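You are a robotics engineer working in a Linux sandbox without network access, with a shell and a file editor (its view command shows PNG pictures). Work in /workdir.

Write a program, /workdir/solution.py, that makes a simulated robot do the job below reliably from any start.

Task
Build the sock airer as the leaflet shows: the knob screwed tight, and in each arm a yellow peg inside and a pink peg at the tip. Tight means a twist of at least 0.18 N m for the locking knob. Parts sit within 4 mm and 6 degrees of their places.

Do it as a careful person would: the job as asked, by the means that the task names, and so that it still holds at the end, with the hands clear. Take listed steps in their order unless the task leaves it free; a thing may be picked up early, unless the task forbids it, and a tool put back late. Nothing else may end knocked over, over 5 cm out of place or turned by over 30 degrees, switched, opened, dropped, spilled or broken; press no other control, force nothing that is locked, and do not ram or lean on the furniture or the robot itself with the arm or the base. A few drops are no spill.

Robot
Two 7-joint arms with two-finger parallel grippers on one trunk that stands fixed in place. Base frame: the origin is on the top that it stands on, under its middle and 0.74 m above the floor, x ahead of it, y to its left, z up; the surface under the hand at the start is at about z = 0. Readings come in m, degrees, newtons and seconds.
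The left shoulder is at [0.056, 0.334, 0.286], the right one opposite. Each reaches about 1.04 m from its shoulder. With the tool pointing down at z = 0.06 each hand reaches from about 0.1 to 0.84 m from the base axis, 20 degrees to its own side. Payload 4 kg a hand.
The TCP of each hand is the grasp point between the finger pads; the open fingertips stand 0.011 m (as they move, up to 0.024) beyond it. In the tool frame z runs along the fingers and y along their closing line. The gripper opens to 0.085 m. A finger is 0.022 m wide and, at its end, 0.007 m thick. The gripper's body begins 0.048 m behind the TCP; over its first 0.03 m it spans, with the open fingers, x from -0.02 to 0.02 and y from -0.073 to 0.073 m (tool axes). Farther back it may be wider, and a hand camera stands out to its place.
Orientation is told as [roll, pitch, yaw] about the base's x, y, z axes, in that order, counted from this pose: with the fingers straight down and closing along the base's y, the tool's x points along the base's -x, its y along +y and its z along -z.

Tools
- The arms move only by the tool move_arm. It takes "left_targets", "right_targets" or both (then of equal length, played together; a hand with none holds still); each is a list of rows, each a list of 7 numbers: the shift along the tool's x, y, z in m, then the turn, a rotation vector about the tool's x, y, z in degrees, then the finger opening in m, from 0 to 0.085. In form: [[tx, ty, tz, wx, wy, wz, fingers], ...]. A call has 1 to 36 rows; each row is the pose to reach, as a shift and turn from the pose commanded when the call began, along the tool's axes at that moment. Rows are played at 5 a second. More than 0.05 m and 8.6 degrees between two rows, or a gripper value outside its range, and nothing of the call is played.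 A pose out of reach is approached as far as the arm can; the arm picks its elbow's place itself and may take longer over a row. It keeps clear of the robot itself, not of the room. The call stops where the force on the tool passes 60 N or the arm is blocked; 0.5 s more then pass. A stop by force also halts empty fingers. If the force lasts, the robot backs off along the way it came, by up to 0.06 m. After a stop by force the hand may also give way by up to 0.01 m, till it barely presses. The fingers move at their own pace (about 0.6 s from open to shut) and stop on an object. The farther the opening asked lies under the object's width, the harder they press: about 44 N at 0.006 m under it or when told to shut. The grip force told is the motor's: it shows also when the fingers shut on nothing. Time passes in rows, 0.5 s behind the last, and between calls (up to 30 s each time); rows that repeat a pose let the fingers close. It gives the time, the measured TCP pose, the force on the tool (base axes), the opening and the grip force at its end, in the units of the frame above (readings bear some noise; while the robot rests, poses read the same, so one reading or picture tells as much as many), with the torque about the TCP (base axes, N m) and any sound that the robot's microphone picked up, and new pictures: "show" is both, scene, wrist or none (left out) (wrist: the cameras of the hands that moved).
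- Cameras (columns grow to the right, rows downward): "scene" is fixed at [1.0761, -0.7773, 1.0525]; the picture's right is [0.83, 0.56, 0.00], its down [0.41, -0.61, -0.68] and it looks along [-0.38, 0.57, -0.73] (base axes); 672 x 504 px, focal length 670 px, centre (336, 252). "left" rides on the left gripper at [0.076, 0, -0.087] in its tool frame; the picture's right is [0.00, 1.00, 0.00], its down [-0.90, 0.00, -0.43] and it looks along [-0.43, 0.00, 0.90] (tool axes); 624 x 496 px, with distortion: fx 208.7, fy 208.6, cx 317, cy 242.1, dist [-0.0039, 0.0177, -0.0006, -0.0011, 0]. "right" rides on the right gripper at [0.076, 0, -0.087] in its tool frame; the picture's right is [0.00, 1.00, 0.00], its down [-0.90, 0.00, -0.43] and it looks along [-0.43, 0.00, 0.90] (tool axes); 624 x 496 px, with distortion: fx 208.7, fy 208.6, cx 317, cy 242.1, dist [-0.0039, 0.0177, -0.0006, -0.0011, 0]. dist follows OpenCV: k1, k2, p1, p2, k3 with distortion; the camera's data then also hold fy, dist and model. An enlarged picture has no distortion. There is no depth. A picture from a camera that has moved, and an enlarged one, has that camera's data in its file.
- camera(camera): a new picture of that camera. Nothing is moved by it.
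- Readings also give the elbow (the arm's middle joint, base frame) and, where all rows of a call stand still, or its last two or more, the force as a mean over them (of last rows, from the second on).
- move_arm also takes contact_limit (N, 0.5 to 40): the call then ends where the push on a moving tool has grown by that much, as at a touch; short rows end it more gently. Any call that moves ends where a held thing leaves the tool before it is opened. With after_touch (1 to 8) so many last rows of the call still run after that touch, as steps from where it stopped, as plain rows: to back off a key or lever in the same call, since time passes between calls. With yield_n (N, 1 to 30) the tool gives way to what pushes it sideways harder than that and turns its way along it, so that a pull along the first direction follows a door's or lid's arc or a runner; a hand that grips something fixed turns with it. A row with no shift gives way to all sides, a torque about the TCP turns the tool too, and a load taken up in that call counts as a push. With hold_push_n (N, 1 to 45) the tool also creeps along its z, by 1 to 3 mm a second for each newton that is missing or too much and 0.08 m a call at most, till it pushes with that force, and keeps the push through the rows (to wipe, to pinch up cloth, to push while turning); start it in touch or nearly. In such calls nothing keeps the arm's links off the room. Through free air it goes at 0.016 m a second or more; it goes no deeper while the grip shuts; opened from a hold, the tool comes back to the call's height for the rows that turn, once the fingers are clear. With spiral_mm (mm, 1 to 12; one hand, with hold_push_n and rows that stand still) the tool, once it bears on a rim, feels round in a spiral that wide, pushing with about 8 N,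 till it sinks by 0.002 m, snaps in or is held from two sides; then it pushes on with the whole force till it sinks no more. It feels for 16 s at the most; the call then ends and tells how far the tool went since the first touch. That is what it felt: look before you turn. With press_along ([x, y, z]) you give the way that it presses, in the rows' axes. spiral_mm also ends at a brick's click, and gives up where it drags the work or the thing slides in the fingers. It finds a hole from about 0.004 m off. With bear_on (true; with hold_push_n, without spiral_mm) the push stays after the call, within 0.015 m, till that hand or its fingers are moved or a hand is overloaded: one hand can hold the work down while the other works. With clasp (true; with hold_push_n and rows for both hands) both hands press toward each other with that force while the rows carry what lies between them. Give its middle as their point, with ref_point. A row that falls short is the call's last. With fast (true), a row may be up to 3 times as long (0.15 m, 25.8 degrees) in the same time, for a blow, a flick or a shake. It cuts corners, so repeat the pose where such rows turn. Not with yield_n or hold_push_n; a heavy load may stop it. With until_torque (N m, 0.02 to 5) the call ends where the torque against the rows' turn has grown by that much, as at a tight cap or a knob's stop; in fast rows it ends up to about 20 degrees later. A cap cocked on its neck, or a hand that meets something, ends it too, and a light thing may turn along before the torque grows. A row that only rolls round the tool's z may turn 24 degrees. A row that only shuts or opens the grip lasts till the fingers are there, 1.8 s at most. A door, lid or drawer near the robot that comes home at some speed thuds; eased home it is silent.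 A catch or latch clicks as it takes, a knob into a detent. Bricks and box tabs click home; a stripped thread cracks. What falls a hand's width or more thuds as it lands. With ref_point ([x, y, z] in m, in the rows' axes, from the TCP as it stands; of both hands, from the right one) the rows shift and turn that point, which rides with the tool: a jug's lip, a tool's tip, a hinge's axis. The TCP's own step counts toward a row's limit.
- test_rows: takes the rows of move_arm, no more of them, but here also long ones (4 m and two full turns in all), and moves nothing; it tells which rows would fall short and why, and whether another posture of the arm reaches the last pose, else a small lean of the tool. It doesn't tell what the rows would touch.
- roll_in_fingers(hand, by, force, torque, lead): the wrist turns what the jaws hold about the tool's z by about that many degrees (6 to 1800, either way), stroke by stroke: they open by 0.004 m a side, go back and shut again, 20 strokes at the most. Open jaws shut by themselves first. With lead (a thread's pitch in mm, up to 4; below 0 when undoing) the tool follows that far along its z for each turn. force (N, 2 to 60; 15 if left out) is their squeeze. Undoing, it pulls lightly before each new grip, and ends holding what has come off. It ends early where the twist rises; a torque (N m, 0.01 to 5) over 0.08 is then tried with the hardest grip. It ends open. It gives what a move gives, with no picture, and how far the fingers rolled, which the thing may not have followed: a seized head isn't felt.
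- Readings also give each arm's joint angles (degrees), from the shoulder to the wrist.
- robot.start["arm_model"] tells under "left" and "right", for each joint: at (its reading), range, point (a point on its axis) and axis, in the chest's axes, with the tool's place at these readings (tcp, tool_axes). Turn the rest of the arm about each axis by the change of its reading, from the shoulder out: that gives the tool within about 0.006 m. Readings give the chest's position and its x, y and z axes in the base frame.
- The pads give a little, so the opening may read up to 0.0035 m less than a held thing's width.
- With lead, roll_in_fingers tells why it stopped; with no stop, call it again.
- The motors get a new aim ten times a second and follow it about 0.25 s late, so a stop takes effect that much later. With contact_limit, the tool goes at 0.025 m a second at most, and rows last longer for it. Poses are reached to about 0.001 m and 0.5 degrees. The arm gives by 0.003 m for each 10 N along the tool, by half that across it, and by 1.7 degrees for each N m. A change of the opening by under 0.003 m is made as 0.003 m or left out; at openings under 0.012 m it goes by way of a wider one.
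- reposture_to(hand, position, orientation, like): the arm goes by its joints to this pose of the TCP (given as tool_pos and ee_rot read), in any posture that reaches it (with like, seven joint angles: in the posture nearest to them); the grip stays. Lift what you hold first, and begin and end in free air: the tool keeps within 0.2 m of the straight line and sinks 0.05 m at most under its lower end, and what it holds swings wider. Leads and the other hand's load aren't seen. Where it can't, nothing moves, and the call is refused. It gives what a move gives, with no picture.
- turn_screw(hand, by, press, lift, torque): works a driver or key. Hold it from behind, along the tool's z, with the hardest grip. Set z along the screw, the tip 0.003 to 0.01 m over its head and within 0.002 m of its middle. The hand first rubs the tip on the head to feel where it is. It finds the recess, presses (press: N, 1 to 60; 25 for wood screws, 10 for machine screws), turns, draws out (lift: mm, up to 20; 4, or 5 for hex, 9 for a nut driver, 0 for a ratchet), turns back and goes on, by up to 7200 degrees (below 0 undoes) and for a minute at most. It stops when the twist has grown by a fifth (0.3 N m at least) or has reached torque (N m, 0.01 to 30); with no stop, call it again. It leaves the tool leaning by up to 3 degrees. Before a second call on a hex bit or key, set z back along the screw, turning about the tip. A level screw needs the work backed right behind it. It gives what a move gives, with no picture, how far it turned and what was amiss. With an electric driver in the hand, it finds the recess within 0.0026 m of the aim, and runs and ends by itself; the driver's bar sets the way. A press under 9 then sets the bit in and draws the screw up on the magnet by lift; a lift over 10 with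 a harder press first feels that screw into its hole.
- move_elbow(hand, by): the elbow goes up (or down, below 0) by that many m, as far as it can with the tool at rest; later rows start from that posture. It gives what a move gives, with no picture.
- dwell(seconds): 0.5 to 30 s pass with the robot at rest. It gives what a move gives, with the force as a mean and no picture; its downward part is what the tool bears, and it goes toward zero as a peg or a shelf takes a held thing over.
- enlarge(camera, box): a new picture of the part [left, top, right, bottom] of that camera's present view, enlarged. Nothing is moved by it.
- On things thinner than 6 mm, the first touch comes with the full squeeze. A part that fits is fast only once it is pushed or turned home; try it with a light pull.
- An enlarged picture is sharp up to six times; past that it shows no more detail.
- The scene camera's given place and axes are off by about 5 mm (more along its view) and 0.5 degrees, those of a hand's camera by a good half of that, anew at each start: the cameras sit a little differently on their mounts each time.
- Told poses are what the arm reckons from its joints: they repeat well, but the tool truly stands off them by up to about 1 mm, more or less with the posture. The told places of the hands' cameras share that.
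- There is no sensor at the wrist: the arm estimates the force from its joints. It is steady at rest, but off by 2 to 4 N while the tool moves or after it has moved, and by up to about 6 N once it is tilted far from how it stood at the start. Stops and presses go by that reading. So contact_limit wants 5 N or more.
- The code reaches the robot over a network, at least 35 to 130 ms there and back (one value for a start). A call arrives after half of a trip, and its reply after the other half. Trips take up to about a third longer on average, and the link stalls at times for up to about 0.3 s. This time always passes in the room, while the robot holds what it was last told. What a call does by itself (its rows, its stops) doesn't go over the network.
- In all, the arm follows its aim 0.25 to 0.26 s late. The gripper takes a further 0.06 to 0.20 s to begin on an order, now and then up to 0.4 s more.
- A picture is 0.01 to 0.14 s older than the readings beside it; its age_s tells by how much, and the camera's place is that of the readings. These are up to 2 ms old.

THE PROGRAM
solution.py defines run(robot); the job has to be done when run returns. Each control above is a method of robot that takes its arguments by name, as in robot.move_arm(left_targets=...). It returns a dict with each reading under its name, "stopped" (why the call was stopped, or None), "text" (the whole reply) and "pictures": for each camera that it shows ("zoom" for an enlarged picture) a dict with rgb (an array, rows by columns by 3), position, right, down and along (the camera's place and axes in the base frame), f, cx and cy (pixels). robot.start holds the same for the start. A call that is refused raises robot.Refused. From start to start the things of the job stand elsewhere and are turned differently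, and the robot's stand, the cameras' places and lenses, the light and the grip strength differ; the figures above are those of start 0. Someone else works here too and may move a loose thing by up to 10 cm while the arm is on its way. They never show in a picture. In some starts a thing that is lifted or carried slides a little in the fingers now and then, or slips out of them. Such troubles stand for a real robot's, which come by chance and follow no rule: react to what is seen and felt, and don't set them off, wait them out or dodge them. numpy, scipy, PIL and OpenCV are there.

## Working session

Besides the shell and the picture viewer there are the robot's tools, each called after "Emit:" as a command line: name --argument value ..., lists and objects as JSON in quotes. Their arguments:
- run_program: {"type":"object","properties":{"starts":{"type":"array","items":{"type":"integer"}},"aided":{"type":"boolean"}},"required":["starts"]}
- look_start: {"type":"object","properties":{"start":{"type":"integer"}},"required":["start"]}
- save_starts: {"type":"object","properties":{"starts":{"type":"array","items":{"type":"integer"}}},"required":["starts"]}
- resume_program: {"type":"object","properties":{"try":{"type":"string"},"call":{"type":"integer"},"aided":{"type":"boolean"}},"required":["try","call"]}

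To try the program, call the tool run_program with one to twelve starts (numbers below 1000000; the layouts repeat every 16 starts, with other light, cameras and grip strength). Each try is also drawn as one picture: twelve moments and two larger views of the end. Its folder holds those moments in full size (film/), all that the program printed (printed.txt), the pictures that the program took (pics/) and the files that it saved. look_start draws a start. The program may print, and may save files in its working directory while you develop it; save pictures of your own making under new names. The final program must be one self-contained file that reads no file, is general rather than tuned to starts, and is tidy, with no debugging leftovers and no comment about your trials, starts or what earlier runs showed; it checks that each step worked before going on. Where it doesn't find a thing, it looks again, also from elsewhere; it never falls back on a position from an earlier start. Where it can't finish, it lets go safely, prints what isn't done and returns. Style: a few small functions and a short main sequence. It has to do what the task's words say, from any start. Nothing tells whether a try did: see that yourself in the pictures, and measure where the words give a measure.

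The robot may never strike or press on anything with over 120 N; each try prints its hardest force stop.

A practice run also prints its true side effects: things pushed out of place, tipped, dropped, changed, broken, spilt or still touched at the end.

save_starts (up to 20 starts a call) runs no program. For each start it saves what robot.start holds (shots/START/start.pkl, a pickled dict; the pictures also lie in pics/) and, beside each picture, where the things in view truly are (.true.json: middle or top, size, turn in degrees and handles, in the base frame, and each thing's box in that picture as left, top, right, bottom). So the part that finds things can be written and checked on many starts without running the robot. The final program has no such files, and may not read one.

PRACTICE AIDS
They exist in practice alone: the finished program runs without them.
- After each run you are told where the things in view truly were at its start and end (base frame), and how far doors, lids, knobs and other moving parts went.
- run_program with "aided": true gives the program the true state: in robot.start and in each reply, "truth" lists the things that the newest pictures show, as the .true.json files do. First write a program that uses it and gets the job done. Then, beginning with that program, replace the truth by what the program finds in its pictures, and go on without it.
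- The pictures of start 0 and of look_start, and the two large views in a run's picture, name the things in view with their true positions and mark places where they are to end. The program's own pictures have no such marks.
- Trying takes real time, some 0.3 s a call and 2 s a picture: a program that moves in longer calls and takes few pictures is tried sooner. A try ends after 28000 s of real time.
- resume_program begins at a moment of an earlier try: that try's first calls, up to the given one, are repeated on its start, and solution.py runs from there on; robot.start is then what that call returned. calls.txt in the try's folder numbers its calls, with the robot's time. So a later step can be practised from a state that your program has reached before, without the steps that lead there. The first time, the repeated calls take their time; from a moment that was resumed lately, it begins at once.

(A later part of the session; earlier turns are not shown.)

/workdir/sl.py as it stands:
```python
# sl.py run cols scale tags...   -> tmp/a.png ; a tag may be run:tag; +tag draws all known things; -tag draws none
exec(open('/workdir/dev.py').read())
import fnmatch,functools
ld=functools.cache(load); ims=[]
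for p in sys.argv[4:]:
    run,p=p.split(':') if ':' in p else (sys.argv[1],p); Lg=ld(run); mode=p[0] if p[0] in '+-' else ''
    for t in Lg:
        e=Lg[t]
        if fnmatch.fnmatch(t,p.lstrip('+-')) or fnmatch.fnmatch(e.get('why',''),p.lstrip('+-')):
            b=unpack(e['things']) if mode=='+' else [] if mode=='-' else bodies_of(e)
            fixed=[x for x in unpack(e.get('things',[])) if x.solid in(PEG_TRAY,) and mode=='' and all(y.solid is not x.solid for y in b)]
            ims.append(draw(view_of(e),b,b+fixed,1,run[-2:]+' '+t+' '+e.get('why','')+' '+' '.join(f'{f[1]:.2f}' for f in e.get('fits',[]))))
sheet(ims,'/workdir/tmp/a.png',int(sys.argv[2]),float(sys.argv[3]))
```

Emit:
run_program --starts '[33,36,40,39,41,42,43,44,45,46,32,34]'

```text
start 33: the program ran to its end; ended at 81 s after 56 calls; force stops 0; side effects: none; picture: runs/012_start33/film.png
truly, at the start (base frame, m): airer stand middle [0.499, -0.08, 0.077], turned 110.0 degrees; airer hub middle [0.404, 0.17, 0.017], turned 92.0 degrees; airer arm middle [0.591, -0.428, 0.008], turned -99.0 degrees; yellow sock peg middle [0.557, 0.096, 0.024], turned -137.0 degrees; pink sock peg middle [0.565, 0.223, 0.029], turned 90.0 degrees; airer arm middle [0.541, -0.33, 0.023], turned 90.0 degrees; yellow sock peg middle [0.565, 0.267, 0.029], turned 90.0 degrees; pink sock peg middle [0.565, 0.311, 0.029], turned 90.0 degrees; airer arm middle [0.495, -0.33, 0.023], turned 90.0 degrees; yellow sock peg middle [0.52, 0.223, 0.029], turned 90.0 degrees; pink sock peg middle [0.417, 0.099, 0.024], turned -114.0 degrees; airer arm middle [0.449, -0.33, 0.023], turned 90.0 degrees; yellow sock peg middle [0.52, 0.311, 0.029], turned 90.0 degrees; pink sock peg middle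 [0.52, 0.267, 0.029], turned 90.0 degrees; airer arm middle [0.403, -0.33, 0.023], turned 90.0 degrees; yellow sock peg middle [0.502, 0.123, 0.019], turned -74.0 degrees
truly, at the end (base frame, m): airer stand middle [0.499, -0.08, 0.077], turned 110.0 degrees; airer hub middle [0.404, 0.17, 0.017], turned 92.0 degrees; airer arm middle [0.591, -0.428, 0.008], turned -99.0 degrees; yellow sock peg middle [0.557, 0.096, 0.024], turned -137.0 degrees; pink sock peg middle [0.565, 0.223, 0.029], turned 90.0 degrees; airer arm middle [0.541, -0.33, 0.023], turned 90.0 degrees; yellow sock peg middle [0.565, 0.267, 0.029], turned 90.0 degrees; pink sock peg middle [0.565, 0.311, 0.029], turned 90.0 degrees; airer arm middle [0.495, -0.33, 0.023], turned 90.0 degrees; yellow sock peg middle [0.52, 0.223, 0.029], turned 90.0 degrees; pink sock peg middle [0.417, 0.099, 0.024], turned -114.0 degrees; airer arm middle [0.449, -0.33, 0.023], turned 90.0 degrees; yellow sock peg middle [0.52, 0.311, 0.029], turned 90.0 degrees; pink sock peg middle [0.52, 0.267, 0.029], turned 90.0 degrees; airer arm middle [0.403, -0.33, 0.023], turned 90.0 degrees; yellow sock peg middle [0.502, 0.123, 0.019], turned -74.0 degrees
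missing [0, 0, 1, 2, 3] 76.2 114

start 36: the program ran to its end; ended at 79 s after 57 calls; force stops 0; side effects: none; picture: runs/012_start36/film.png
truly, at the start (base frame, m): airer stand middle [0.5, -0.073, 0.077], turned -46.0 degrees; airer hub middle [0.395, 0.195, 0.017], turned 90.0 degrees; airer arm middle [0.588, -0.358, 0.023], turned 94.0 degrees; yellow sock peg middle [0.565, 0.179, 0.029], turned 90.0 degrees; pink sock peg middle [0.565, 0.223, 0.029], turned 90.0 degrees; airer arm middle [0.542, -0.361, 0.023], turned 94.0 degrees; yellow sock peg middle [0.565, 0.267, 0.029], turned 90.0 degrees; pink sock peg middle [0.429, 0.422, 0.024], turned -180.0 degrees; airer arm middle [0.497, -0.365, 0.023], turned 94.0 degrees; yellow sock peg middle [0.52, 0.223, 0.029], turned 90.0 degrees; pink sock peg middle [0.52, 0.179, 0.029], turned 90.0 degrees; airer arm middle [0.451, -0.368, 0.023], turned 94.0 degrees; yellow sock peg middle [0.495, 0.411, 0.024], turned -108.0 degrees; pink sock peg middle [0.52, 0.267, 0.029], turned 90.0 degrees; airer arm middle [0.405, -0.371, 0.023], turned 94.0 degrees; yellow sock peg middle [0.475, 0.179, 0.029], turned 90.0 degrees
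truly, at the end (base frame, m): airer stand middle [0.5, -0.073, 0.077], turned -46.0 degrees; airer hub middle [0.395, 0.195, 0.017], turned 90.0 degrees; airer arm middle [0.588, -0.358, 0.023], turned 94.0 degrees; yellow sock peg middle [0.565, 0.179, 0.029], turned 90.0 degrees; pink sock peg middle [0.565, 0.223, 0.029], turned 90.0 degrees; airer arm middle [0.542, -0.361, 0.023], turned 94.0 degrees; yellow sock peg middle [0.565, 0.267, 0.029], turned 90.0 degrees; pink sock peg middle [0.429, 0.422, 0.024], turned -180.0 degrees; airer arm middle [0.497, -0.365, 0.023], turned 94.0 degrees; yellow sock peg middle [0.52, 0.223, 0.029], turned 90.0 degrees; pink sock peg middle [0.52, 0.179, 0.029], turned 90.0 degrees; airer arm middle [0.451, -0.368, 0.023], turned 94.0 degrees; yellow sock peg middle [0.495, 0.411, 0.024], turned -108.0 degrees; pink sock peg middle [0.52, 0.267, 0.029], turned 90.0 degrees; airer arm middle [0.405, -0.371, 0.023], turned 94.0 degrees; yellow sock peg middle [0.475, 0.179, 0.029], turned 90.0 degrees
missing [0, 0, 1, 1, 0] 75.0 113

start 40: the program ran to its end; ended at 79 s after 56 calls; force stops 0; side effects: none; picture: runs/012_start40/film.png
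truly, at the start (base frame, m): airer stand middle [0.441, -0.004, 0.077], turned -121.0 degrees; airer hub middle [0.212, 0.134, 0.017], turned 135.0 degrees; airer arm middle [0.72, -0.163, 0.01], turned 45.0 degrees; yellow sock peg middle [0.374, 0.162, 0.024], turned 153.0 degrees; pink sock peg middle [0.312, 0.274, 0.029], turned 135.0 degrees; airer arm middle [0.622, -0.123, 0.01], turned -116.0 degrees; yellow sock peg middle [0.281, 0.306, 0.029], turned 135.0 degrees; pink sock peg middle [0.25, 0.337, 0.029], turned 135.0 degrees; airer arm middle [0.694, -0.231, 0.023], turned 136.0 degrees; yellow sock peg middle [0.281, 0.243, 0.029], turned 135.0 degrees; pink sock peg middle [0.338, 0.188, 0.028], turned -140.0 degrees; airer arm middle [0.643, -0.241, 0.023], turned 135.0 degrees; yellow sock peg middle [0.187, 0.32, 0.028], turned -79.0 degrees; pink sock peg middle [0.25, 0.274, 0.029], turned 135.0 degrees; airer arm middle [0.61, -0.273, 0.023], turned 135.0 degrees; yellow sock peg middle [0.303, 0.084, 0.024], turned 87.0 degrees
truly, at the end (base frame, m): airer stand middle [0.441, -0.004, 0.077], turned -121.0 degrees; airer hub middle [0.212, 0.134, 0.017], turned 135.0 degrees; airer arm middle [0.72, -0.163, 0.01], turned 45.0 degrees; yellow sock peg middle [0.374, 0.162, 0.024], turned 153.0 degrees; pink sock peg middle [0.312, 0.274, 0.029], turned 135.0 degrees; airer arm middle [0.622, -0.123, 0.01], turned -116.0 degrees; yellow sock peg middle [0.281, 0.306, 0.029], turned 135.0 degrees; pink sock peg middle [0.25, 0.337, 0.029], turned 135.0 degrees; airer arm middle [0.694, -0.231, 0.023], turned 136.0 degrees; yellow sock peg middle [0.281, 0.243, 0.029], turned 135.0 degrees; pink sock peg middle [0.338, 0.188, 0.028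], turned -140.0 degrees; airer arm middle [0.643, -0.241, 0.023], turned 135.0 degrees; yellow sock peg middle [0.187, 0.32, 0.028], turned -79.0 degrees; pink sock peg middle [0.25, 0.274, 0.029], turned 135.0 degrees; airer arm middle [0.61, -0.273, 0.023], turned 135.0 degrees; yellow sock peg middle [0.303, 0.084, 0.024], turned 87.0 degrees
missing [0, 0, 1, 0, 1] 74.7 110

start 39: the program ran to its end; ended at 79 s after 59 calls; force stops 0; side effects: none; picture: runs/012_start39/film.png
truly, at the start (base frame, m): airer stand middle [0.403, -0.011, 0.077], turned -164.0 degrees; airer hub middle [0.212, 0.134, 0.017], turned 135.0 degrees; airer arm middle [0.732, -0.113, 0.023], turned 143.0 degrees; yellow sock peg middle [0.344, 0.243, 0.029], turned 135.0 degrees; pink sock peg middle [0.312, 0.274, 0.029], turned 135.0 degrees; airer arm middle [0.705, -0.149, 0.023], turned 143.0 degrees; yellow sock peg middle [0.281, 0.306, 0.029], turned 135.0 degrees; pink sock peg middle [0.25, 0.337, 0.029], turned 135.0 degrees; airer arm middle [0.677, -0.186, 0.023], turned 143.0 degrees; yellow sock peg middle [0.281, 0.243, 0.029], turned 135.0 degrees; pink sock peg middle [0.317, 0.165, 0.028], turned 153.0 degrees; airer arm middle [0.57, -0.175, 0.017], turned -128.0 degrees; yellow sock peg middle [0.204, 0.346, 0.028], turned -156.0 degrees; pink sock peg middle [0.25, 0.274, 0.029], turned 135.0 degrees; airer arm middle [0.622, -0.26, 0.023], turned 143.0 degrees; yellow sock peg middle [0.308, 0.119, 0.024], turned -47.0 degrees
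truly, at the end (base frame, m): airer stand middle [0.403, -0.011, 0.077], turned -164.0 degrees; airer hub middle [0.212, 0.134, 0.017], turned 135.0 degrees; airer arm middle [0.732, -0.113, 0.023], turned 143.0 degrees; yellow sock peg middle [0.344, 0.243, 0.029], turned 135.0 degrees; pink sock peg middle [0.312, 0.274, 0.029], turned 135.0 degrees; airer arm middle [0.705, -0.149, 0.023], turned 143.0 degrees; yellow sock peg middle [0.281, 0.306, 0.029], turned 135.0 degrees; pink sock peg middle [0.25, 0.337, 0.029], turned 135.0 degrees; airer arm middle [0.677, -0.186, 0.023], turned 143.0 degrees; yellow sock peg middle [0.281, 0.243, 0.029], turned 135.0 degrees; pink sock peg middle [0.317, 0.165, 0.028], turned 153.0 degrees; airer arm middle [0.57, -0.175, 0.017], turned -128.0 degrees; yellow sock peg middle [0.204, 0.346, 0.028], turned -156.0 degrees; pink sock peg middle [0.25, 0.274, 0.029], turned 135.0 degrees; airer arm middle [0.622, -0.26, 0.023], turned 143.0 degrees; yellow sock peg middle [0.308, 0.119, 0.024], turned -47.0 degrees
missing [0, 1, 1, 1, 1] 76.2 127

start 41: the program ran to its end; ended at 81 s after 56 calls; force stops 0; side effects: none; picture: runs/012_start41/film.png
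truly, at the start (base frame, m): airer stand middle [0.449, 0.061, 0.077], turned -61.0 degrees; airer hub middle [0.212, 0.134, 0.017], turned 135.0 degrees; airer arm middle [0.736, -0.125, 0.023], turned 138.0 degrees; yellow sock peg middle [0.383, 0.198, 0.024], turned 97.0 degrees; pink sock peg middle [0.312, 0.274, 0.029], turned 135.0 degrees; airer arm middle [0.705, -0.159, 0.023], turned 138.0 degrees; yellow sock peg middle [0.281, 0.306, 0.029], turned 135.0 degrees; pink sock peg middle [0.218, 0.389, 0.024], turned 21.0 degrees; airer arm middle [0.679, -0.199, 0.023], turned 151.0 degrees; yellow sock peg middle [0.281, 0.243, 0.029], turned 135.0 degrees; pink sock peg middle [0.32, 0.169, 0.028], turned 153.0 degrees; airer arm middle [0.644, -0.228, 0.023], turned 138.0 degrees; yellow sock peg middle [0.183, 0.405, 0.024], turned 9.0 degrees; pink sock peg middle [0.25, 0.274, 0.029], turned 135.0 degrees; airer arm middle [0.614, -0.262, 0.023], turned 138.0 degrees; yellow sock peg middle [0.28, 0.18, 0.029], turned 135.0 degrees
truly, at the end (base frame, m): airer stand middle [0.449, 0.061, 0.077], turned -61.0 degrees; airer hub middle [0.212, 0.134, 0.017], turned 135.0 degrees; airer arm middle [0.736, -0.125, 0.023], turned 138.0 degrees; yellow sock peg middle [0.383, 0.198, 0.024], turned 97.0 degrees; pink sock peg middle [0.312, 0.274, 0.029], turned 135.0 degrees; airer arm middle [0.705, -0.159, 0.023], turned 138.0 degrees; yellow sock peg middle [0.281, 0.306, 0.029], turned 135.0 degrees; pink sock peg middle [0.218, 0.389, 0.024], turned 21.0 degrees; airer arm middle [0.679, -0.199, 0.023], turned 151.0 degrees; yellow sock peg middle [0.281, 0.243, 0.029], turned 135.0 degrees; pink sock peg middle [0.32, 0.169, 0.028], turned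 153.0 degrees; airer arm middle [0.644, -0.228, 0.023], turned 138.0 degrees; yellow sock peg middle [0.183, 0.405, 0.024], turned 9.0 degrees; pink sock peg middle [0.25, 0.274, 0.029], turned 135.0 degrees; airer arm middle [0.614, -0.262, 0.023], turned 138.0 degrees; yellow sock peg middle [0.28, 0.18, 0.029], turned 135.0 degrees
missing [0, 0, 1, 2, 4] 77.3 113

start 42: the program ran to its end; ended at 78 s after 59 calls; force stops 0; side effects: none; picture: runs/012_start42/film.png
truly, at the start (base frame, m): airer stand middle [0.506, -0.084, 0.077], turned 21.0 degrees; airer hub middle [0.445, 0.195, 0.017], turned 90.0 degrees; airer arm middle [0.639, -0.352, 0.023], turned 99.0 degrees; yellow sock peg middle [0.615, 0.179, 0.029], turned 90.0 degrees; pink sock peg middle [0.615, 0.223, 0.029], turned 90.0 degrees; airer arm middle [0.594, -0.359, 0.023], turned 99.0 degrees; yellow sock peg middle [0.615, 0.267, 0.029], turned 90.0 degrees; pink sock peg middle [0.615, 0.311, 0.029], turned 90.0 degrees; airer arm middle [0.52, -0.299, 0.02], turned -171.0 degrees; yellow sock peg middle [0.57, 0.223, 0.029], turned 90.0 degrees; pink sock peg middle [0.567, 0.088, 0.024], turned 124.0 degrees; airer arm middle [0.503, -0.374, 0.023], turned 99.0 degrees; yellow sock peg middle [0.57, 0.311, 0.029], turned 90.0 degrees; pink sock peg middle [0.57, 0.267, 0.029], turned 90.0 degrees; airer arm middle [0.457, -0.382, 0.023], turned 99.0 degrees; yellow sock peg middle [0.525, 0.179, 0.029], turned 90.0 degrees
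truly, at the end (base frame, m): airer stand middle [0.506, -0.084, 0.077], turned 21.0 degrees; airer hub middle [0.445, 0.195, 0.017], turned 90.0 degrees; airer arm middle [0.639, -0.352, 0.023], turned 99.0 degrees; yellow sock peg middle [0.615, 0.179, 0.029], turned 90.0 degrees; pink sock peg middle [0.615, 0.223, 0.029], turned 90.0 degrees; airer arm middle [0.594, -0.359, 0.023], turned 99.0 degrees; yellow sock peg middle [0.615, 0.267, 0.029], turned 90.0 degrees; pink sock peg middle [0.615, 0.311, 0.029], turned 90.0 degrees; airer arm middle [0.52, -0.299, 0.02], turned -171.0 degrees; yellow sock peg middle [0.57, 0.223, 0.029], turned 90.0 degrees; pink sock peg middle [0.567, 0.088, 0.024], turned 124.0 degrees; airer arm middle [0.503, -0.374, 0.023], turned 99.0 degrees; yellow sock peg middle [0.57, 0.311, 0.029], turned 90.0 degrees; pink sock peg middle [0.57, 0.267, 0.029], turned 90.0 degrees; airer arm middle [0.457, -0.382, 0.023], turned 99.0 degrees; yellow sock peg middle [0.525, 0.179, 0.029], turned 90.0 degrees
missing [0, 3, 1, 5, 3] 74.5 121

start 43: the program ran to its end; ended at 79 s after 56 calls; force stops 0; side effects: none; picture: runs/012_start43/film.png
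truly, at the start (base frame, m): airer stand middle [0.52, -0.084, 0.077], turned -84.0 degrees; airer hub middle [0.445, 0.145, 0.017], turned 90.0 degrees; airer arm middle [0.628, -0.403, 0.023], turned 96.0 degrees; yellow sock peg middle [0.615, 0.129, 0.029], turned 90.0 degrees; pink sock peg middle [0.615, 0.173, 0.029], turned 90.0 degrees; airer arm middle [0.557, -0.312, 0.008], turned -19.0 degrees; yellow sock peg middle [0.615, 0.217, 0.029], turned 90.0 degrees; pink sock peg middle [0.615, 0.261, 0.029], turned 90.0 degrees; airer arm middle [0.542, -0.442, 0.023], turned -70.0 degrees; yellow sock peg middle [0.57, 0.173, 0.029], turned 90.0 degrees; pink sock peg middle [0.57, 0.129, 0.029], turned 90.0 degrees; airer arm middle [0.49, -0.418, 0.023], turned 96.0 degrees; yellow sock peg middle [0.57, 0.261, 0.029], turned 90.0 degrees; pink sock peg middle [0.57, 0.217, 0.029], turned 90.0 degrees; airer arm middle [0.445, -0.422, 0.023], turned 96.0 degrees; yellow sock peg middle [0.489, 0.026, 0.005], turned 176.0 degrees
truly, at the end (base frame, m): airer stand middle [0.52, -0.084, 0.077], turned -84.0 degrees; airer hub middle [0.445, 0.145, 0.017], turned 90.0 degrees; airer arm middle [0.628, -0.403, 0.023], turned 96.0 degrees; yellow sock peg middle [0.615, 0.129, 0.029], turned 90.0 degrees; pink sock peg middle [0.615, 0.173, 0.029], turned 90.0 degrees; airer arm middle [0.557, -0.312, 0.008], turned -19.0 degrees; yellow sock peg middle [0.615, 0.217, 0.029], turned 90.0 degrees; pink sock peg middle [0.615, 0.261, 0.029], turned 90.0 degrees; airer arm middle [0.542, -0.442, 0.023], turned -70.0 degrees; yellow sock peg middle [0.57, 0.173, 0.029], turned 90.0 degrees; pink sock peg middle [0.57, 0.129, 0.029], turned 90.0 degrees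; airer arm middle [0.49, -0.418, 0.023], turned 96.0 degrees; yellow sock peg middle [0.57, 0.261, 0.029], turned 90.0 degrees; pink sock peg middle [0.57, 0.217, 0.029], turned 90.0 degrees; airer arm middle [0.445, -0.422, 0.023], turned 96.0 degrees; yellow sock peg middle [0.489, 0.026, 0.005], turned 176.0 degrees
missing [0, 0, 1, 3, 5] 75.0 113

start 44: the program ran to its end; ended at 82 s after 57 calls; force stops 0; side effects: none; picture: runs/012_start44/film.png
truly, at the start (base frame, m): airer stand middle [0.505, -0.126, 0.077], turned 137.0 degrees; airer hub middle [0.452, 0.119, 0.017], turned -126.0 degrees; airer arm middle [0.636, -0.363, 0.023], turned 99.0 degrees; yellow sock peg middle [0.615, 0.129, 0.029], turned 90.0 degrees; pink sock peg middle [0.615, 0.173, 0.029], turned 90.0 degrees; airer arm middle [0.591, -0.371, 0.023], turned 99.0 degrees; yellow sock peg middle [0.615, 0.217, 0.029], turned 90.0 degrees; pink sock peg middle [0.608, 0.371, 0.024], turned -70.0 degrees; airer arm middle [0.545, -0.378, 0.023], turned 99.0 degrees; yellow sock peg middle [0.57, 0.173, 0.029], turned 90.0 degrees; pink sock peg middle [0.57, 0.129, 0.029], turned 90.0 degrees; airer arm middle [0.502, -0.254, 0.01], turned 4.0 degrees; yellow sock peg middle [0.556, 0.369, 0.024], turned -77.0 degrees; pink sock peg middle [0.57, 0.217, 0.029], turned 90.0 degrees; airer arm middle [0.455, -0.392, 0.023], turned 99.0 degrees; yellow sock peg middle [0.523, 0.095, 0.028], turned 121.0 degrees
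truly, at the end (base frame, m): airer stand middle [0.505, -0.126, 0.077], turned 137.0 degrees; airer hub middle [0.452, 0.119, 0.017], turned -126.0 degrees; airer arm middle [0.636, -0.363, 0.023], turned 99.0 degrees; yellow sock peg middle [0.615, 0.129, 0.029], turned 90.0 degrees; pink sock peg middle [0.615, 0.173, 0.029], turned 90.0 degrees; airer arm middle [0.591, -0.371, 0.023], turned 99.0 degrees; yellow sock peg middle [0.615, 0.217, 0.029], turned 90.0 degrees; pink sock peg middle [0.608, 0.371, 0.024], turned -70.0 degrees; airer arm middle [0.545, -0.378, 0.023], turned 99.0 degrees; yellow sock peg middle [0.57, 0.173, 0.029], turned 90.0 degrees; pink sock peg middle [0.57, 0.129, 0.029], turned 90.0 degrees; airer arm middle [0.502, -0.254, 0.01], turned 4.0 degrees; yellow sock peg middle [0.556, 0.369, 0.024], turned -77.0 degrees; pink sock peg middle [0.57, 0.217, 0.029], turned 90.0 degrees; airer arm middle [0.455, -0.392, 0.023], turned 99.0 degrees; yellow sock peg middle [0.523, 0.095, 0.028], turned 121.0 degrees
missing [0, 0, 1, 0, 5] 75.0 112

start 45: the program ran to its end; ended at 79 s after 56 calls; force stops 0; side effects: none; picture: runs/012_start45/film.png
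truly, at the start (base frame, m): airer stand middle [0.409, -0.019, 0.077], turned 15.0 degrees; airer hub middle [0.147, 0.392, 0.013], turned 161.0 degrees; airer arm middle [0.741, -0.129, 0.022], turned -58.0 degrees; yellow sock peg middle [0.344, 0.243, 0.029], turned 135.0 degrees; pink sock peg middle [0.313, 0.274, 0.029], turned 135.0 degrees; airer arm middle [0.661, -0.014, 0.01], turned 30.0 degrees; yellow sock peg middle [0.281, 0.305, 0.029], turned 135.0 degrees; pink sock peg middle [0.25, 0.337, 0.029], turned 135.0 degrees; airer arm middle [0.662, -0.168, 0.023], turned 130.0 degrees; yellow sock peg middle [0.281, 0.243, 0.029], turned 135.0 degrees; pink sock peg middle [0.378, 0.156, 0.024], turned -167.0 degrees; airer arm middle [0.627, -0.198, 0.023], turned 130.0 degrees; yellow sock peg middle [0.218, 0.305, 0.029], turned 135.0 degrees; pink sock peg middle [0.25, 0.274, 0.029], turned 135.0 degrees; airer arm middle [0.592, -0.228, 0.023], turned 130.0 degrees; yellow sock peg middle [0.305, 0.093, 0.024], turned -172.0 degrees
truly, at the end (base frame, m): airer stand middle [0.409, -0.019, 0.077], turned 15.0 degrees; airer hub middle [0.147, 0.392, 0.013], turned 161.0 degrees; airer arm middle [0.741, -0.129, 0.022], turned -58.0 degrees; yellow sock peg middle [0.344, 0.243, 0.029], turned 135.0 degrees; pink sock peg middle [0.313, 0.274, 0.029], turned 135.0 degrees; airer arm middle [0.661, -0.014, 0.01], turned 30.0 degrees; yellow sock peg middle [0.281, 0.305, 0.029], turned 135.0 degrees; pink sock peg middle [0.25, 0.337, 0.029], turned 135.0 degrees; airer arm middle [0.662, -0.168, 0.023], turned 130.0 degrees; yellow sock peg middle [0.281, 0.243, 0.029], turned 135.0 degrees; pink sock peg middle [0.378, 0.156, 0.024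], turned -167.0 degrees; airer arm middle [0.627, -0.198, 0.023], turned 130.0 degrees; yellow sock peg middle [0.218, 0.305, 0.029], turned 135.0 degrees; pink sock peg middle [0.25, 0.274, 0.029], turned 135.0 degrees; airer arm middle [0.592, -0.228, 0.023], turned 130.0 degrees; yellow sock peg middle [0.305, 0.093, 0.024], turned -172.0 degrees
missing [0, 0, 1, 2, 3] 75.2 112

start 46: the program ran to its end; ended at 85 s after 56 calls; force stops 0; side effects: none; picture: runs/012_start46/film.png
truly, at the start (base frame, m): airer stand middle [0.478, 0.037, 0.077], turned 107.0 degrees; airer hub middle [0.156, 0.4, 0.013], turned -153.0 degrees; airer arm middle [0.751, -0.133, 0.023], turned 133.0 degrees; yellow sock peg middle [0.373, 0.187, 0.024], turned 80.0 degrees; pink sock peg middle [0.313, 0.274, 0.029], turned 135.0 degrees; airer arm middle [0.718, -0.164, 0.023], turned 133.0 degrees; yellow sock peg middle [0.281, 0.305, 0.029], turned 135.0 degrees; pink sock peg middle [0.25, 0.337, 0.029], turned 135.0 degrees; airer arm middle [0.684, -0.195, 0.023], turned 133.0 degrees; yellow sock peg middle [0.281, 0.243, 0.029], turned 135.0 degrees; pink sock peg middle [0.334, 0.15, 0.024], turned 119.0 degrees; airer arm middle [0.65, -0.226, 0.023], turned 133.0 degrees; yellow sock peg middle [0.218, 0.305, 0.029], turned 135.0 degrees; pink sock peg middle [0.25, 0.274, 0.029], turned 135.0 degrees; airer arm middle [0.617, -0.258, 0.023], turned 133.0 degrees; yellow sock peg middle [0.27, 0.143, 0.028], turned 101.0 degrees
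truly, at the end (base frame, m): airer stand middle [0.478, 0.037, 0.077], turned 107.0 degrees; airer hub middle [0.156, 0.4, 0.013], turned -153.0 degrees; airer arm middle [0.751, -0.133, 0.023], turned 133.0 degrees; yellow sock peg middle [0.373, 0.187, 0.024], turned 80.0 degrees; pink sock peg middle [0.313, 0.274, 0.029], turned 135.0 degrees; airer arm middle [0.718, -0.164, 0.023], turned 133.0 degrees; yellow sock peg middle [0.281, 0.305, 0.029], turned 135.0 degrees; pink sock peg middle [0.25, 0.337, 0.029], turned 135.0 degrees; airer arm middle [0.684, -0.195, 0.023], turned 133.0 degrees; yellow sock peg middle [0.281, 0.243, 0.029], turned 135.0 degrees; pink sock peg middle [0.334, 0.15, 0.024], turned 119.0 degrees; airer arm middle [0.65, -0.226, 0.023], turned 133.0 degrees; yellow sock peg middle [0.218, 0.305, 0.029], turned 135.0 degrees; pink sock peg middle [0.25, 0.274, 0.029], turned 135.0 degrees; airer arm middle [0.617, -0.258, 0.023], turned 133.0 degrees; yellow sock peg middle [0.27, 0.143, 0.028], turned 101.0 degrees
missing [0, 0, 1, 1, 4] 80.5 111

start 32: the program ran to its end; ended at 79 s after 55 calls; force stops 0; side effects: none; picture: runs/012_start32/film.png
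truly, at the start (base frame, m): airer stand middle [0.565, -0.019, 0.077], turned -172.0 degrees; airer hub middle [0.445, 0.195, 0.017], turned 90.0 degrees; airer arm middle [0.621, -0.416, 0.017], turned 169.0 degrees; yellow sock peg middle [0.613, 0.097, 0.024], turned 153.0 degrees; pink sock peg middle [0.615, 0.223, 0.029], turned 90.0 degrees; airer arm middle [0.591, -0.337, 0.023], turned 96.0 degrees; yellow sock peg middle [0.615, 0.267, 0.029], turned 90.0 degrees; pink sock peg middle [0.615, 0.311, 0.029], turned 90.0 degrees; airer arm middle [0.545, -0.345, 0.023], turned 96.0 degrees; yellow sock peg middle [0.57, 0.223, 0.029], turned 90.0 degrees; pink sock peg middle [0.541, 0.118, 0.024], turned -131.0 degrees; airer arm middle [0.5, -0.371, 0.023], turned 87.0 degrees; yellow sock peg middle [0.57, 0.311, 0.029], turned 90.0 degrees; pink sock peg middle [0.57, 0.267, 0.029], turned 90.0 degrees; airer arm middle [0.454, -0.354, 0.023], turned 96.0 degrees; yellow sock peg middle [0.525, 0.179, 0.029], turned 90.0 degrees
truly, at the end (base frame, m): airer stand middle [0.565, -0.019, 0.077], turned -172.0 degrees; airer hub middle [0.445, 0.195, 0.017], turned 90.0 degrees; airer arm middle [0.621, -0.416, 0.017], turned 169.0 degrees; yellow sock peg middle [0.613, 0.097, 0.024], turned 153.0 degrees; pink sock peg middle [0.615, 0.223, 0.029], turned 90.0 degrees; airer arm middle [0.591, -0.337, 0.023], turned 96.0 degrees; yellow sock peg middle [0.615, 0.267, 0.029], turned 90.0 degrees; pink sock peg middle [0.615, 0.311, 0.029], turned 90.0 degrees; airer arm middle [0.545, -0.345, 0.023], turned 96.0 degrees; yellow sock peg middle [0.57, 0.223, 0.029], turned 90.0 degrees; pink sock peg middle [0.541, 0.118, 0.024], turned -131.0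 degrees; airer arm middle [0.5, -0.371, 0.023], turned 87.0 degrees; yellow sock peg middle [0.57, 0.311, 0.029], turned 90.0 degrees; pink sock peg middle [0.57, 0.267, 0.029], turned 90.0 degrees; airer arm middle [0.454, -0.354, 0.023], turned 96.0 degrees; yellow sock peg middle [0.525, 0.179, 0.029], turned 90.0 degrees
missing [0, 0, 1, 2, 2] 73.6 108

start 34: the program ran to its end; ended at 74 s after 55 calls; force stops 0; side effects: none; picture: runs/012_start34/film.png
truly, at the start (base frame, m): airer stand middle [0.582, -0.103, 0.077], turned -117.0 degrees; airer hub middle [0.445, 0.145, 0.017], turned 90.0 degrees; airer arm middle [0.656, -0.304, 0.02], turned -107.0 degrees; yellow sock peg middle [0.615, 0.129, 0.029], turned 90.0 degrees; pink sock peg middle [0.615, 0.173, 0.029], turned 90.0 degrees; airer arm middle [0.615, -0.44, 0.02], turned 82.0 degrees; yellow sock peg middle [0.615, 0.217, 0.029], turned 90.0 degrees; pink sock peg middle [0.575, 0.373, 0.024], turned 160.0 degrees; airer arm middle [0.553, -0.385, 0.023], turned 90.0 degrees; yellow sock peg middle [0.57, 0.173, 0.029], turned 90.0 degrees; pink sock peg middle [0.57, 0.129, 0.029], turned 90.0 degrees; airer arm middle [0.507, -0.385, 0.023], turned 90.0 degrees; yellow sock peg middle [0.57, 0.261, 0.029], turned 90.0 degrees; pink sock peg middle [0.57, 0.217, 0.029], turned 90.0 degrees; airer arm middle [0.461, -0.385, 0.023], turned 90.0 degrees; yellow sock peg middle [0.525, 0.129, 0.029], turned 90.0 degrees
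truly, at the end (base frame, m): airer stand middle [0.582, -0.103, 0.077], turned -117.0 degrees; airer hub middle [0.445, 0.145, 0.017], turned 90.0 degrees; airer arm middle [0.656, -0.304, 0.02], turned -107.0 degrees; yellow sock peg middle [0.615, 0.129, 0.029], turned 90.0 degrees; pink sock peg middle [0.615, 0.173, 0.029], turned 90.0 degrees; airer arm middle [0.615, -0.44, 0.02], turned 82.0 degrees; yellow sock peg middle [0.615, 0.217, 0.029], turned 90.0 degrees; pink sock peg middle [0.575, 0.373, 0.024], turned 160.0 degrees; airer arm middle [0.553, -0.385, 0.023], turned 90.0 degrees; yellow sock peg middle [0.57, 0.173, 0.029], turned 90.0 degrees; pink sock peg middle [0.57, 0.129, 0.029], turned 90.0 degrees; airer arm middle [0.507, -0.385, 0.023], turned 90.0 degrees; yellow sock peg middle [0.57, 0.261, 0.029], turned 90.0 degrees; pink sock peg middle [0.57, 0.217, 0.029], turned 90.0 degrees; airer arm middle [0.461, -0.385, 0.023], turned 90.0 degrees; yellow sock peg middle [0.525, 0.129, 0.029], turned 90.0 degrees
missing [0, 0, 1, 3, 0] 69.8 107
```

```bash
cd /workdir && for s in 33 42; do echo == $s; grep -E "identify" runs/012_start$s/trace.txt | cut -c13-170 | sed 's/identify<examine//; s/ d=\[.*\]//' ; done; python3 sl.py 012_start33 6 0.42 '+v2[0-9]' '+v3[0-9]'
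```

```text
== 33
 fit v11  ARM p=[ 602.4 -379.5   20.8] yaw=-103.6 tilt=5.1 score=0.73 seen=404 1.5s
 fit v12  ARM p=[ 541.8 -380.7   29.5] yaw=90.1 tilt=0.1 score=0.97 seen=423 0.0s
 fit v13  ARM p=[ 495.9 -380.8   29.6] yaw=90.1 tilt=0.2 score=0.98 seen=412 0.0s
 fit v14  ARM p=[ 450.  -380.9   29.5] yaw=90.1 tilt=0.3 score=0.99 seen=337 0.0s
 fit v15  ARM p=[ 403.6 -380.9   29.6] yaw=90.1 tilt=3.9 score=0.98 seen=353 0.0s
 fit v16  ARM p=[ 358.4 -380.9   29.8] yaw=90.1 tilt=0.3 score=0.88 seen=475 0.0s
 fit v22  blueHUB p=[404.  290.7  37.6] yaw=89.7 tilt=79.8 score=0.13 seen=631 0.6s
 fit v23  blueHUB p=[403.1 170.4   3.3] yaw=152.2 tilt=0.1 score=0.88 seen=561 0.1s
 fit v24  blueKNOB p=[413.3 292.    7.8] yaw=60.2 tilt=178.6 score=0.98 seen=208 0.2s
 fit v25  blueKNOB p=[403.7 174.   30. ] yaw=0.0 tilt=0.0 score=0.00 seen=0 0.1s
 fit v26  yellowPEG p=[474.3 266.7  35.5] yaw=89.9 tilt=0.2 score=0.92 seen=74 0.0s
 fit v27  yellowPEG p=[519.5 222.3  34.6] yaw=90.1 tilt=0.4 score=0.97 seen=41 0.0s
 fit v28  yellowPEG p=[519.3 310.7  35.8] yaw=89.8 tilt=0.2 score=0.92 seen=80 0.0s
 fit v29  yellowPEG p=[565.  266.2  34.2] yaw=89.6 tilt=0.9 score=0.95 seen=43 0.0s
 fit v30  yellowPEG p=[503.5 114.5  11.4] yaw=106.3 tilt=109.1 score=0.79 seen=122 0.4s
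 fit v31  yellowPEG p=[556.2  95.1  29. ] yaw=43.0 tilt=0.3 score=0.88 seen=125 0.1s
 fit v32  pinkPEG p=[474.2 222.8  36. ] yaw=90.2 tilt=0.2 score=0.86 seen=72 0.0s
 fit v33  pinkPEG p=[519.9 266.6  34.5] yaw=89.8 tilt=1.6 score=0.84 seen=41 0.3s
 fit v34  pinkPEG p=[474.3 310.9  37.5] yaw=89.5 tilt=1.1 score=0.72 seen=78 0.6s
 fit v35  pinkPEG p=[564.7 222.3  34.9] yaw=90.1 tilt=0.6 score=0.93 seen=42 0.0s
 fit v36  pinkPEG p=[564.4 310.8  36. ] yaw=89.9 tilt=1.0 score=0.88 seen=60 0.0s
 fit v37  pinkPEG p=[415.5  96.6  27.5] yaw=65.9 tilt=0.3 score=0.72 seen=124 0.3s
== 42
 fit v11  ARM p=[ 463.6 -431.3   25.9] yaw=99.4 tilt=8.3 score=0.97 seen=340 0.2s
 fit v12  ARM p=[ 600.9 -408.2   28.5] yaw=99.7 tilt=0.2 score=0.97 seen=433 0.0s
 fit v13  ARM p=[ 420.3 -439.    28.4] yaw=99.6 tilt=0.4 score=0.93 seen=464 0.0s
 fit v14  ARM p=[ 660.4 -393.5   11.9] yaw=98.0 tilt=82.1 score=0.43 seen=324 0.4s
 fit v15  ARM p=[ 473.7 -318.5   40.4] yaw=17.7 tilt=25.4 score=0.48 seen=276 0.4s
 fit v16  ARM p=[ 511.6 -422.8   27.8] yaw=103.3 tilt=4.6 score=0.30 seen=342 0.4s
 fit v17  ARM p=[ 494.5 -306.2   19.8] yaw=-0.7 tilt=16.7 score=0.33 seen=356 0.4s
 fit v18  ARM p=[ 416.9 -343.3   52. ] yaw=16.7 tilt=92.4 score=0.30 seen=338 0.7s
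 fit v19  ARM p=[ 532.1 -304.8   27.6] yaw=4.7 tilt=11.4 score=0.29 seen=295 0.4s
 fit v20  ARM p=[ 496.3 -393.    22.9] yaw=91.2 tilt=9.0 score=0.21 seen=273 0.4s
 fit v26  blueHUB p=[444.1 196.8  28.2] yaw=-90.4 tilt=179.8 score=0.84 seen=356 0.3s
 fit v27  blueKNOB p=[455.  286.6  27.8] yaw=103.3 tilt=107.0 score=0.11 seen=154 0.3s
 fit v28  blueKNOB p=[444.4 296.4   7. ] yaw=59.5 tilt=177.1 score=0.90 seen=242 0.1s
 fit v29  yellowPEG p=[524.1 267.9  33.3] yaw=89.3 tilt=1.3 score=0.81 seen=40 0.3s
 fit v30  yellowPEG p=[568.9 223.6  32.8] yaw=90.2 tilt=3.6 score=0.85 seen=41 0.0s
 fit v31  yellowPEG p=[524.  179.6  33.7] yaw=90.8 tilt=2.1 score=0.94 seen=40 0.0s
 fit v32  yellowPEG p=[569.7 311.6  33.9] yaw=88.7 tilt=1.0 score=0.91 seen=52 0.0s
 fit v33  yellowPEG p=[614.7 266.7  33.1] yaw=88.5 tilt=3.0 score=0.92 seen=43 0.0s
 fit v34  yellowPEG p=[614.2 178.8  33. ] yaw=89.9 tilt=1.0 score=0.95 seen=42 0.0s
 fit v35  pinkPEG p=[526.1 219.6  31.1] yaw=-92.7 tilt=27.6 score=0.64 seen=48 0.2s
 fit v36  pinkPEG p=[569.7 267.4  31.9] yaw=87.3 tilt=1.6 score=0.64 seen=40 0.2s
 fit v37  pinkPEG p=[524.8 312.   35.8] yaw=89.9 tilt=3.7 score=0.62 seen=78 0.2s
 fit v38  pinkPEG p=[614.6 222.7  33.5] yaw=88.3 tilt=2.4 score=0.68 seen=41 0.2s
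 fit v39  pinkPEG p=[613.9 311.1  37.6] yaw=-90.6 tilt=0.9 score=0.65 seen=83 0.3s
 fit v40  pinkPEG p=[565.2  88.3  28. ] yaw=123.4 tilt=0.1 score=0.78 seen=119 0.3s
```

View /workdir/tmp/a.png

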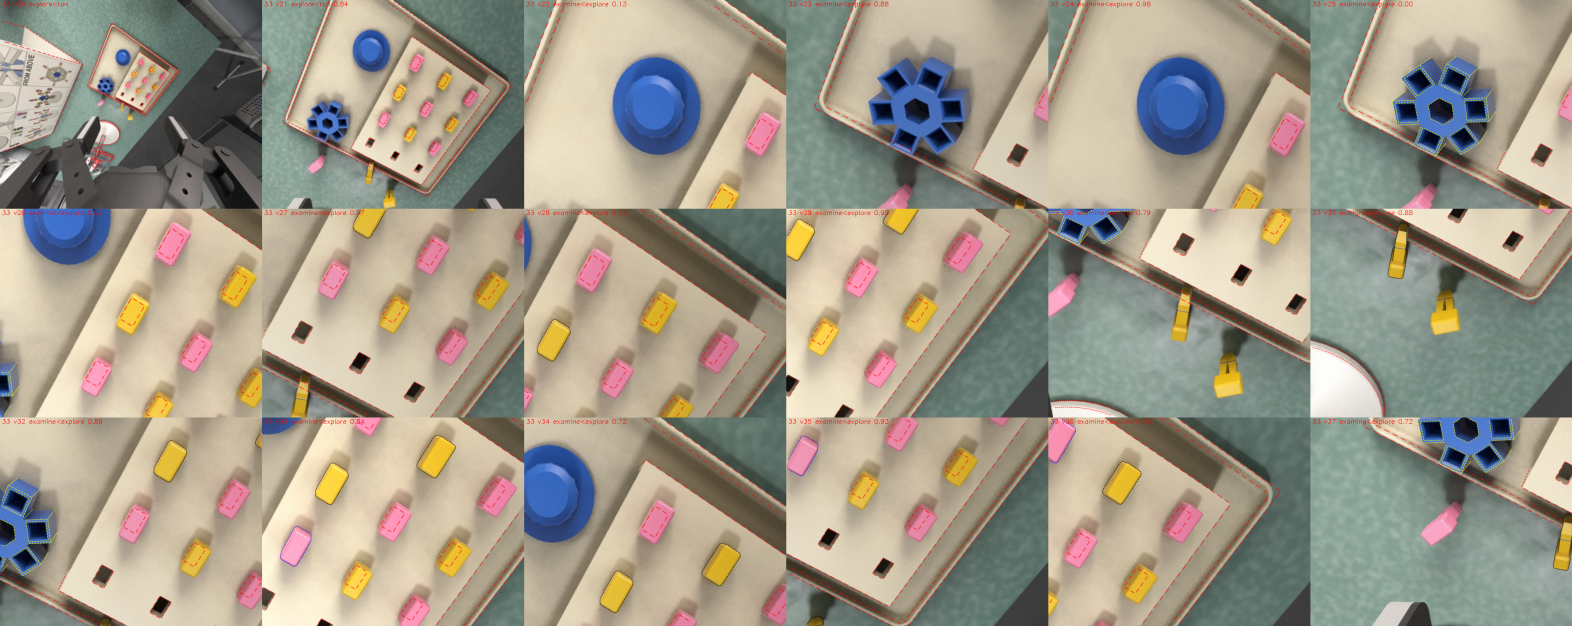

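```bash
cd /workdir && grep -E "identify" runs/012_start39/trace.txt | grep ARM | cut -c13-170 | sed 's/identify<examine//; s/ d=\[.*\]//'; python3 sl.py 012_start42 3 0.8 -v10 v15 v14 012_start39:-v10 012_start33:-v10 012_start40:-v10
```

```text
 fit v11  ARM p=[ 719.5 -215.8   28.8] yaw=143.5 tilt=0.3 score=0.99 seen=338 0.0s
 fit v12  ARM p=[ 746.9 -178.8   28.8] yaw=143.6 tilt=0.6 score=0.92 seen=382 0.0s
 fit v13  ARM p=[ 665.1 -289.6   28.6] yaw=143.5 tilt=0.1 score=0.94 seen=459 0.0s
 fit v14  ARM p=[ 774.  -142.1   29.1] yaw=143.6 tilt=0.2 score=0.96 seen=443 0.0s
 fit v15  ARM p=[ 637.9 -326.4   28.6] yaw=143.4 tilt=0.1 score=0.97 seen=492 0.0s
 fit v16  ARM p=[ 550.7 -217.5   47.4] yaw=54.5 tilt=89.3 score=0.55 seen=429 0.4s
 fit v17  ARM p=[ 588.1 -232.3   53. ] yaw=53.9 tilt=92.4 score=0.55 seen=259 0.5s
 fit v18  ARM p=[ 634.5 -150.5    5.3] yaw=53.0 tilt=89.8 score=0.48 seen=177 0.3s
 fit v19  ARM p=[ 578.5 -289.4   25.8] yaw=-41.1 tilt=10.3 score=0.33 seen=230 0.4s
 fit v20  ARM p=[ 637.  -279.4   16. ] yaw=50.1 tilt=17.5 score=0.54 seen=103 0.3s
```

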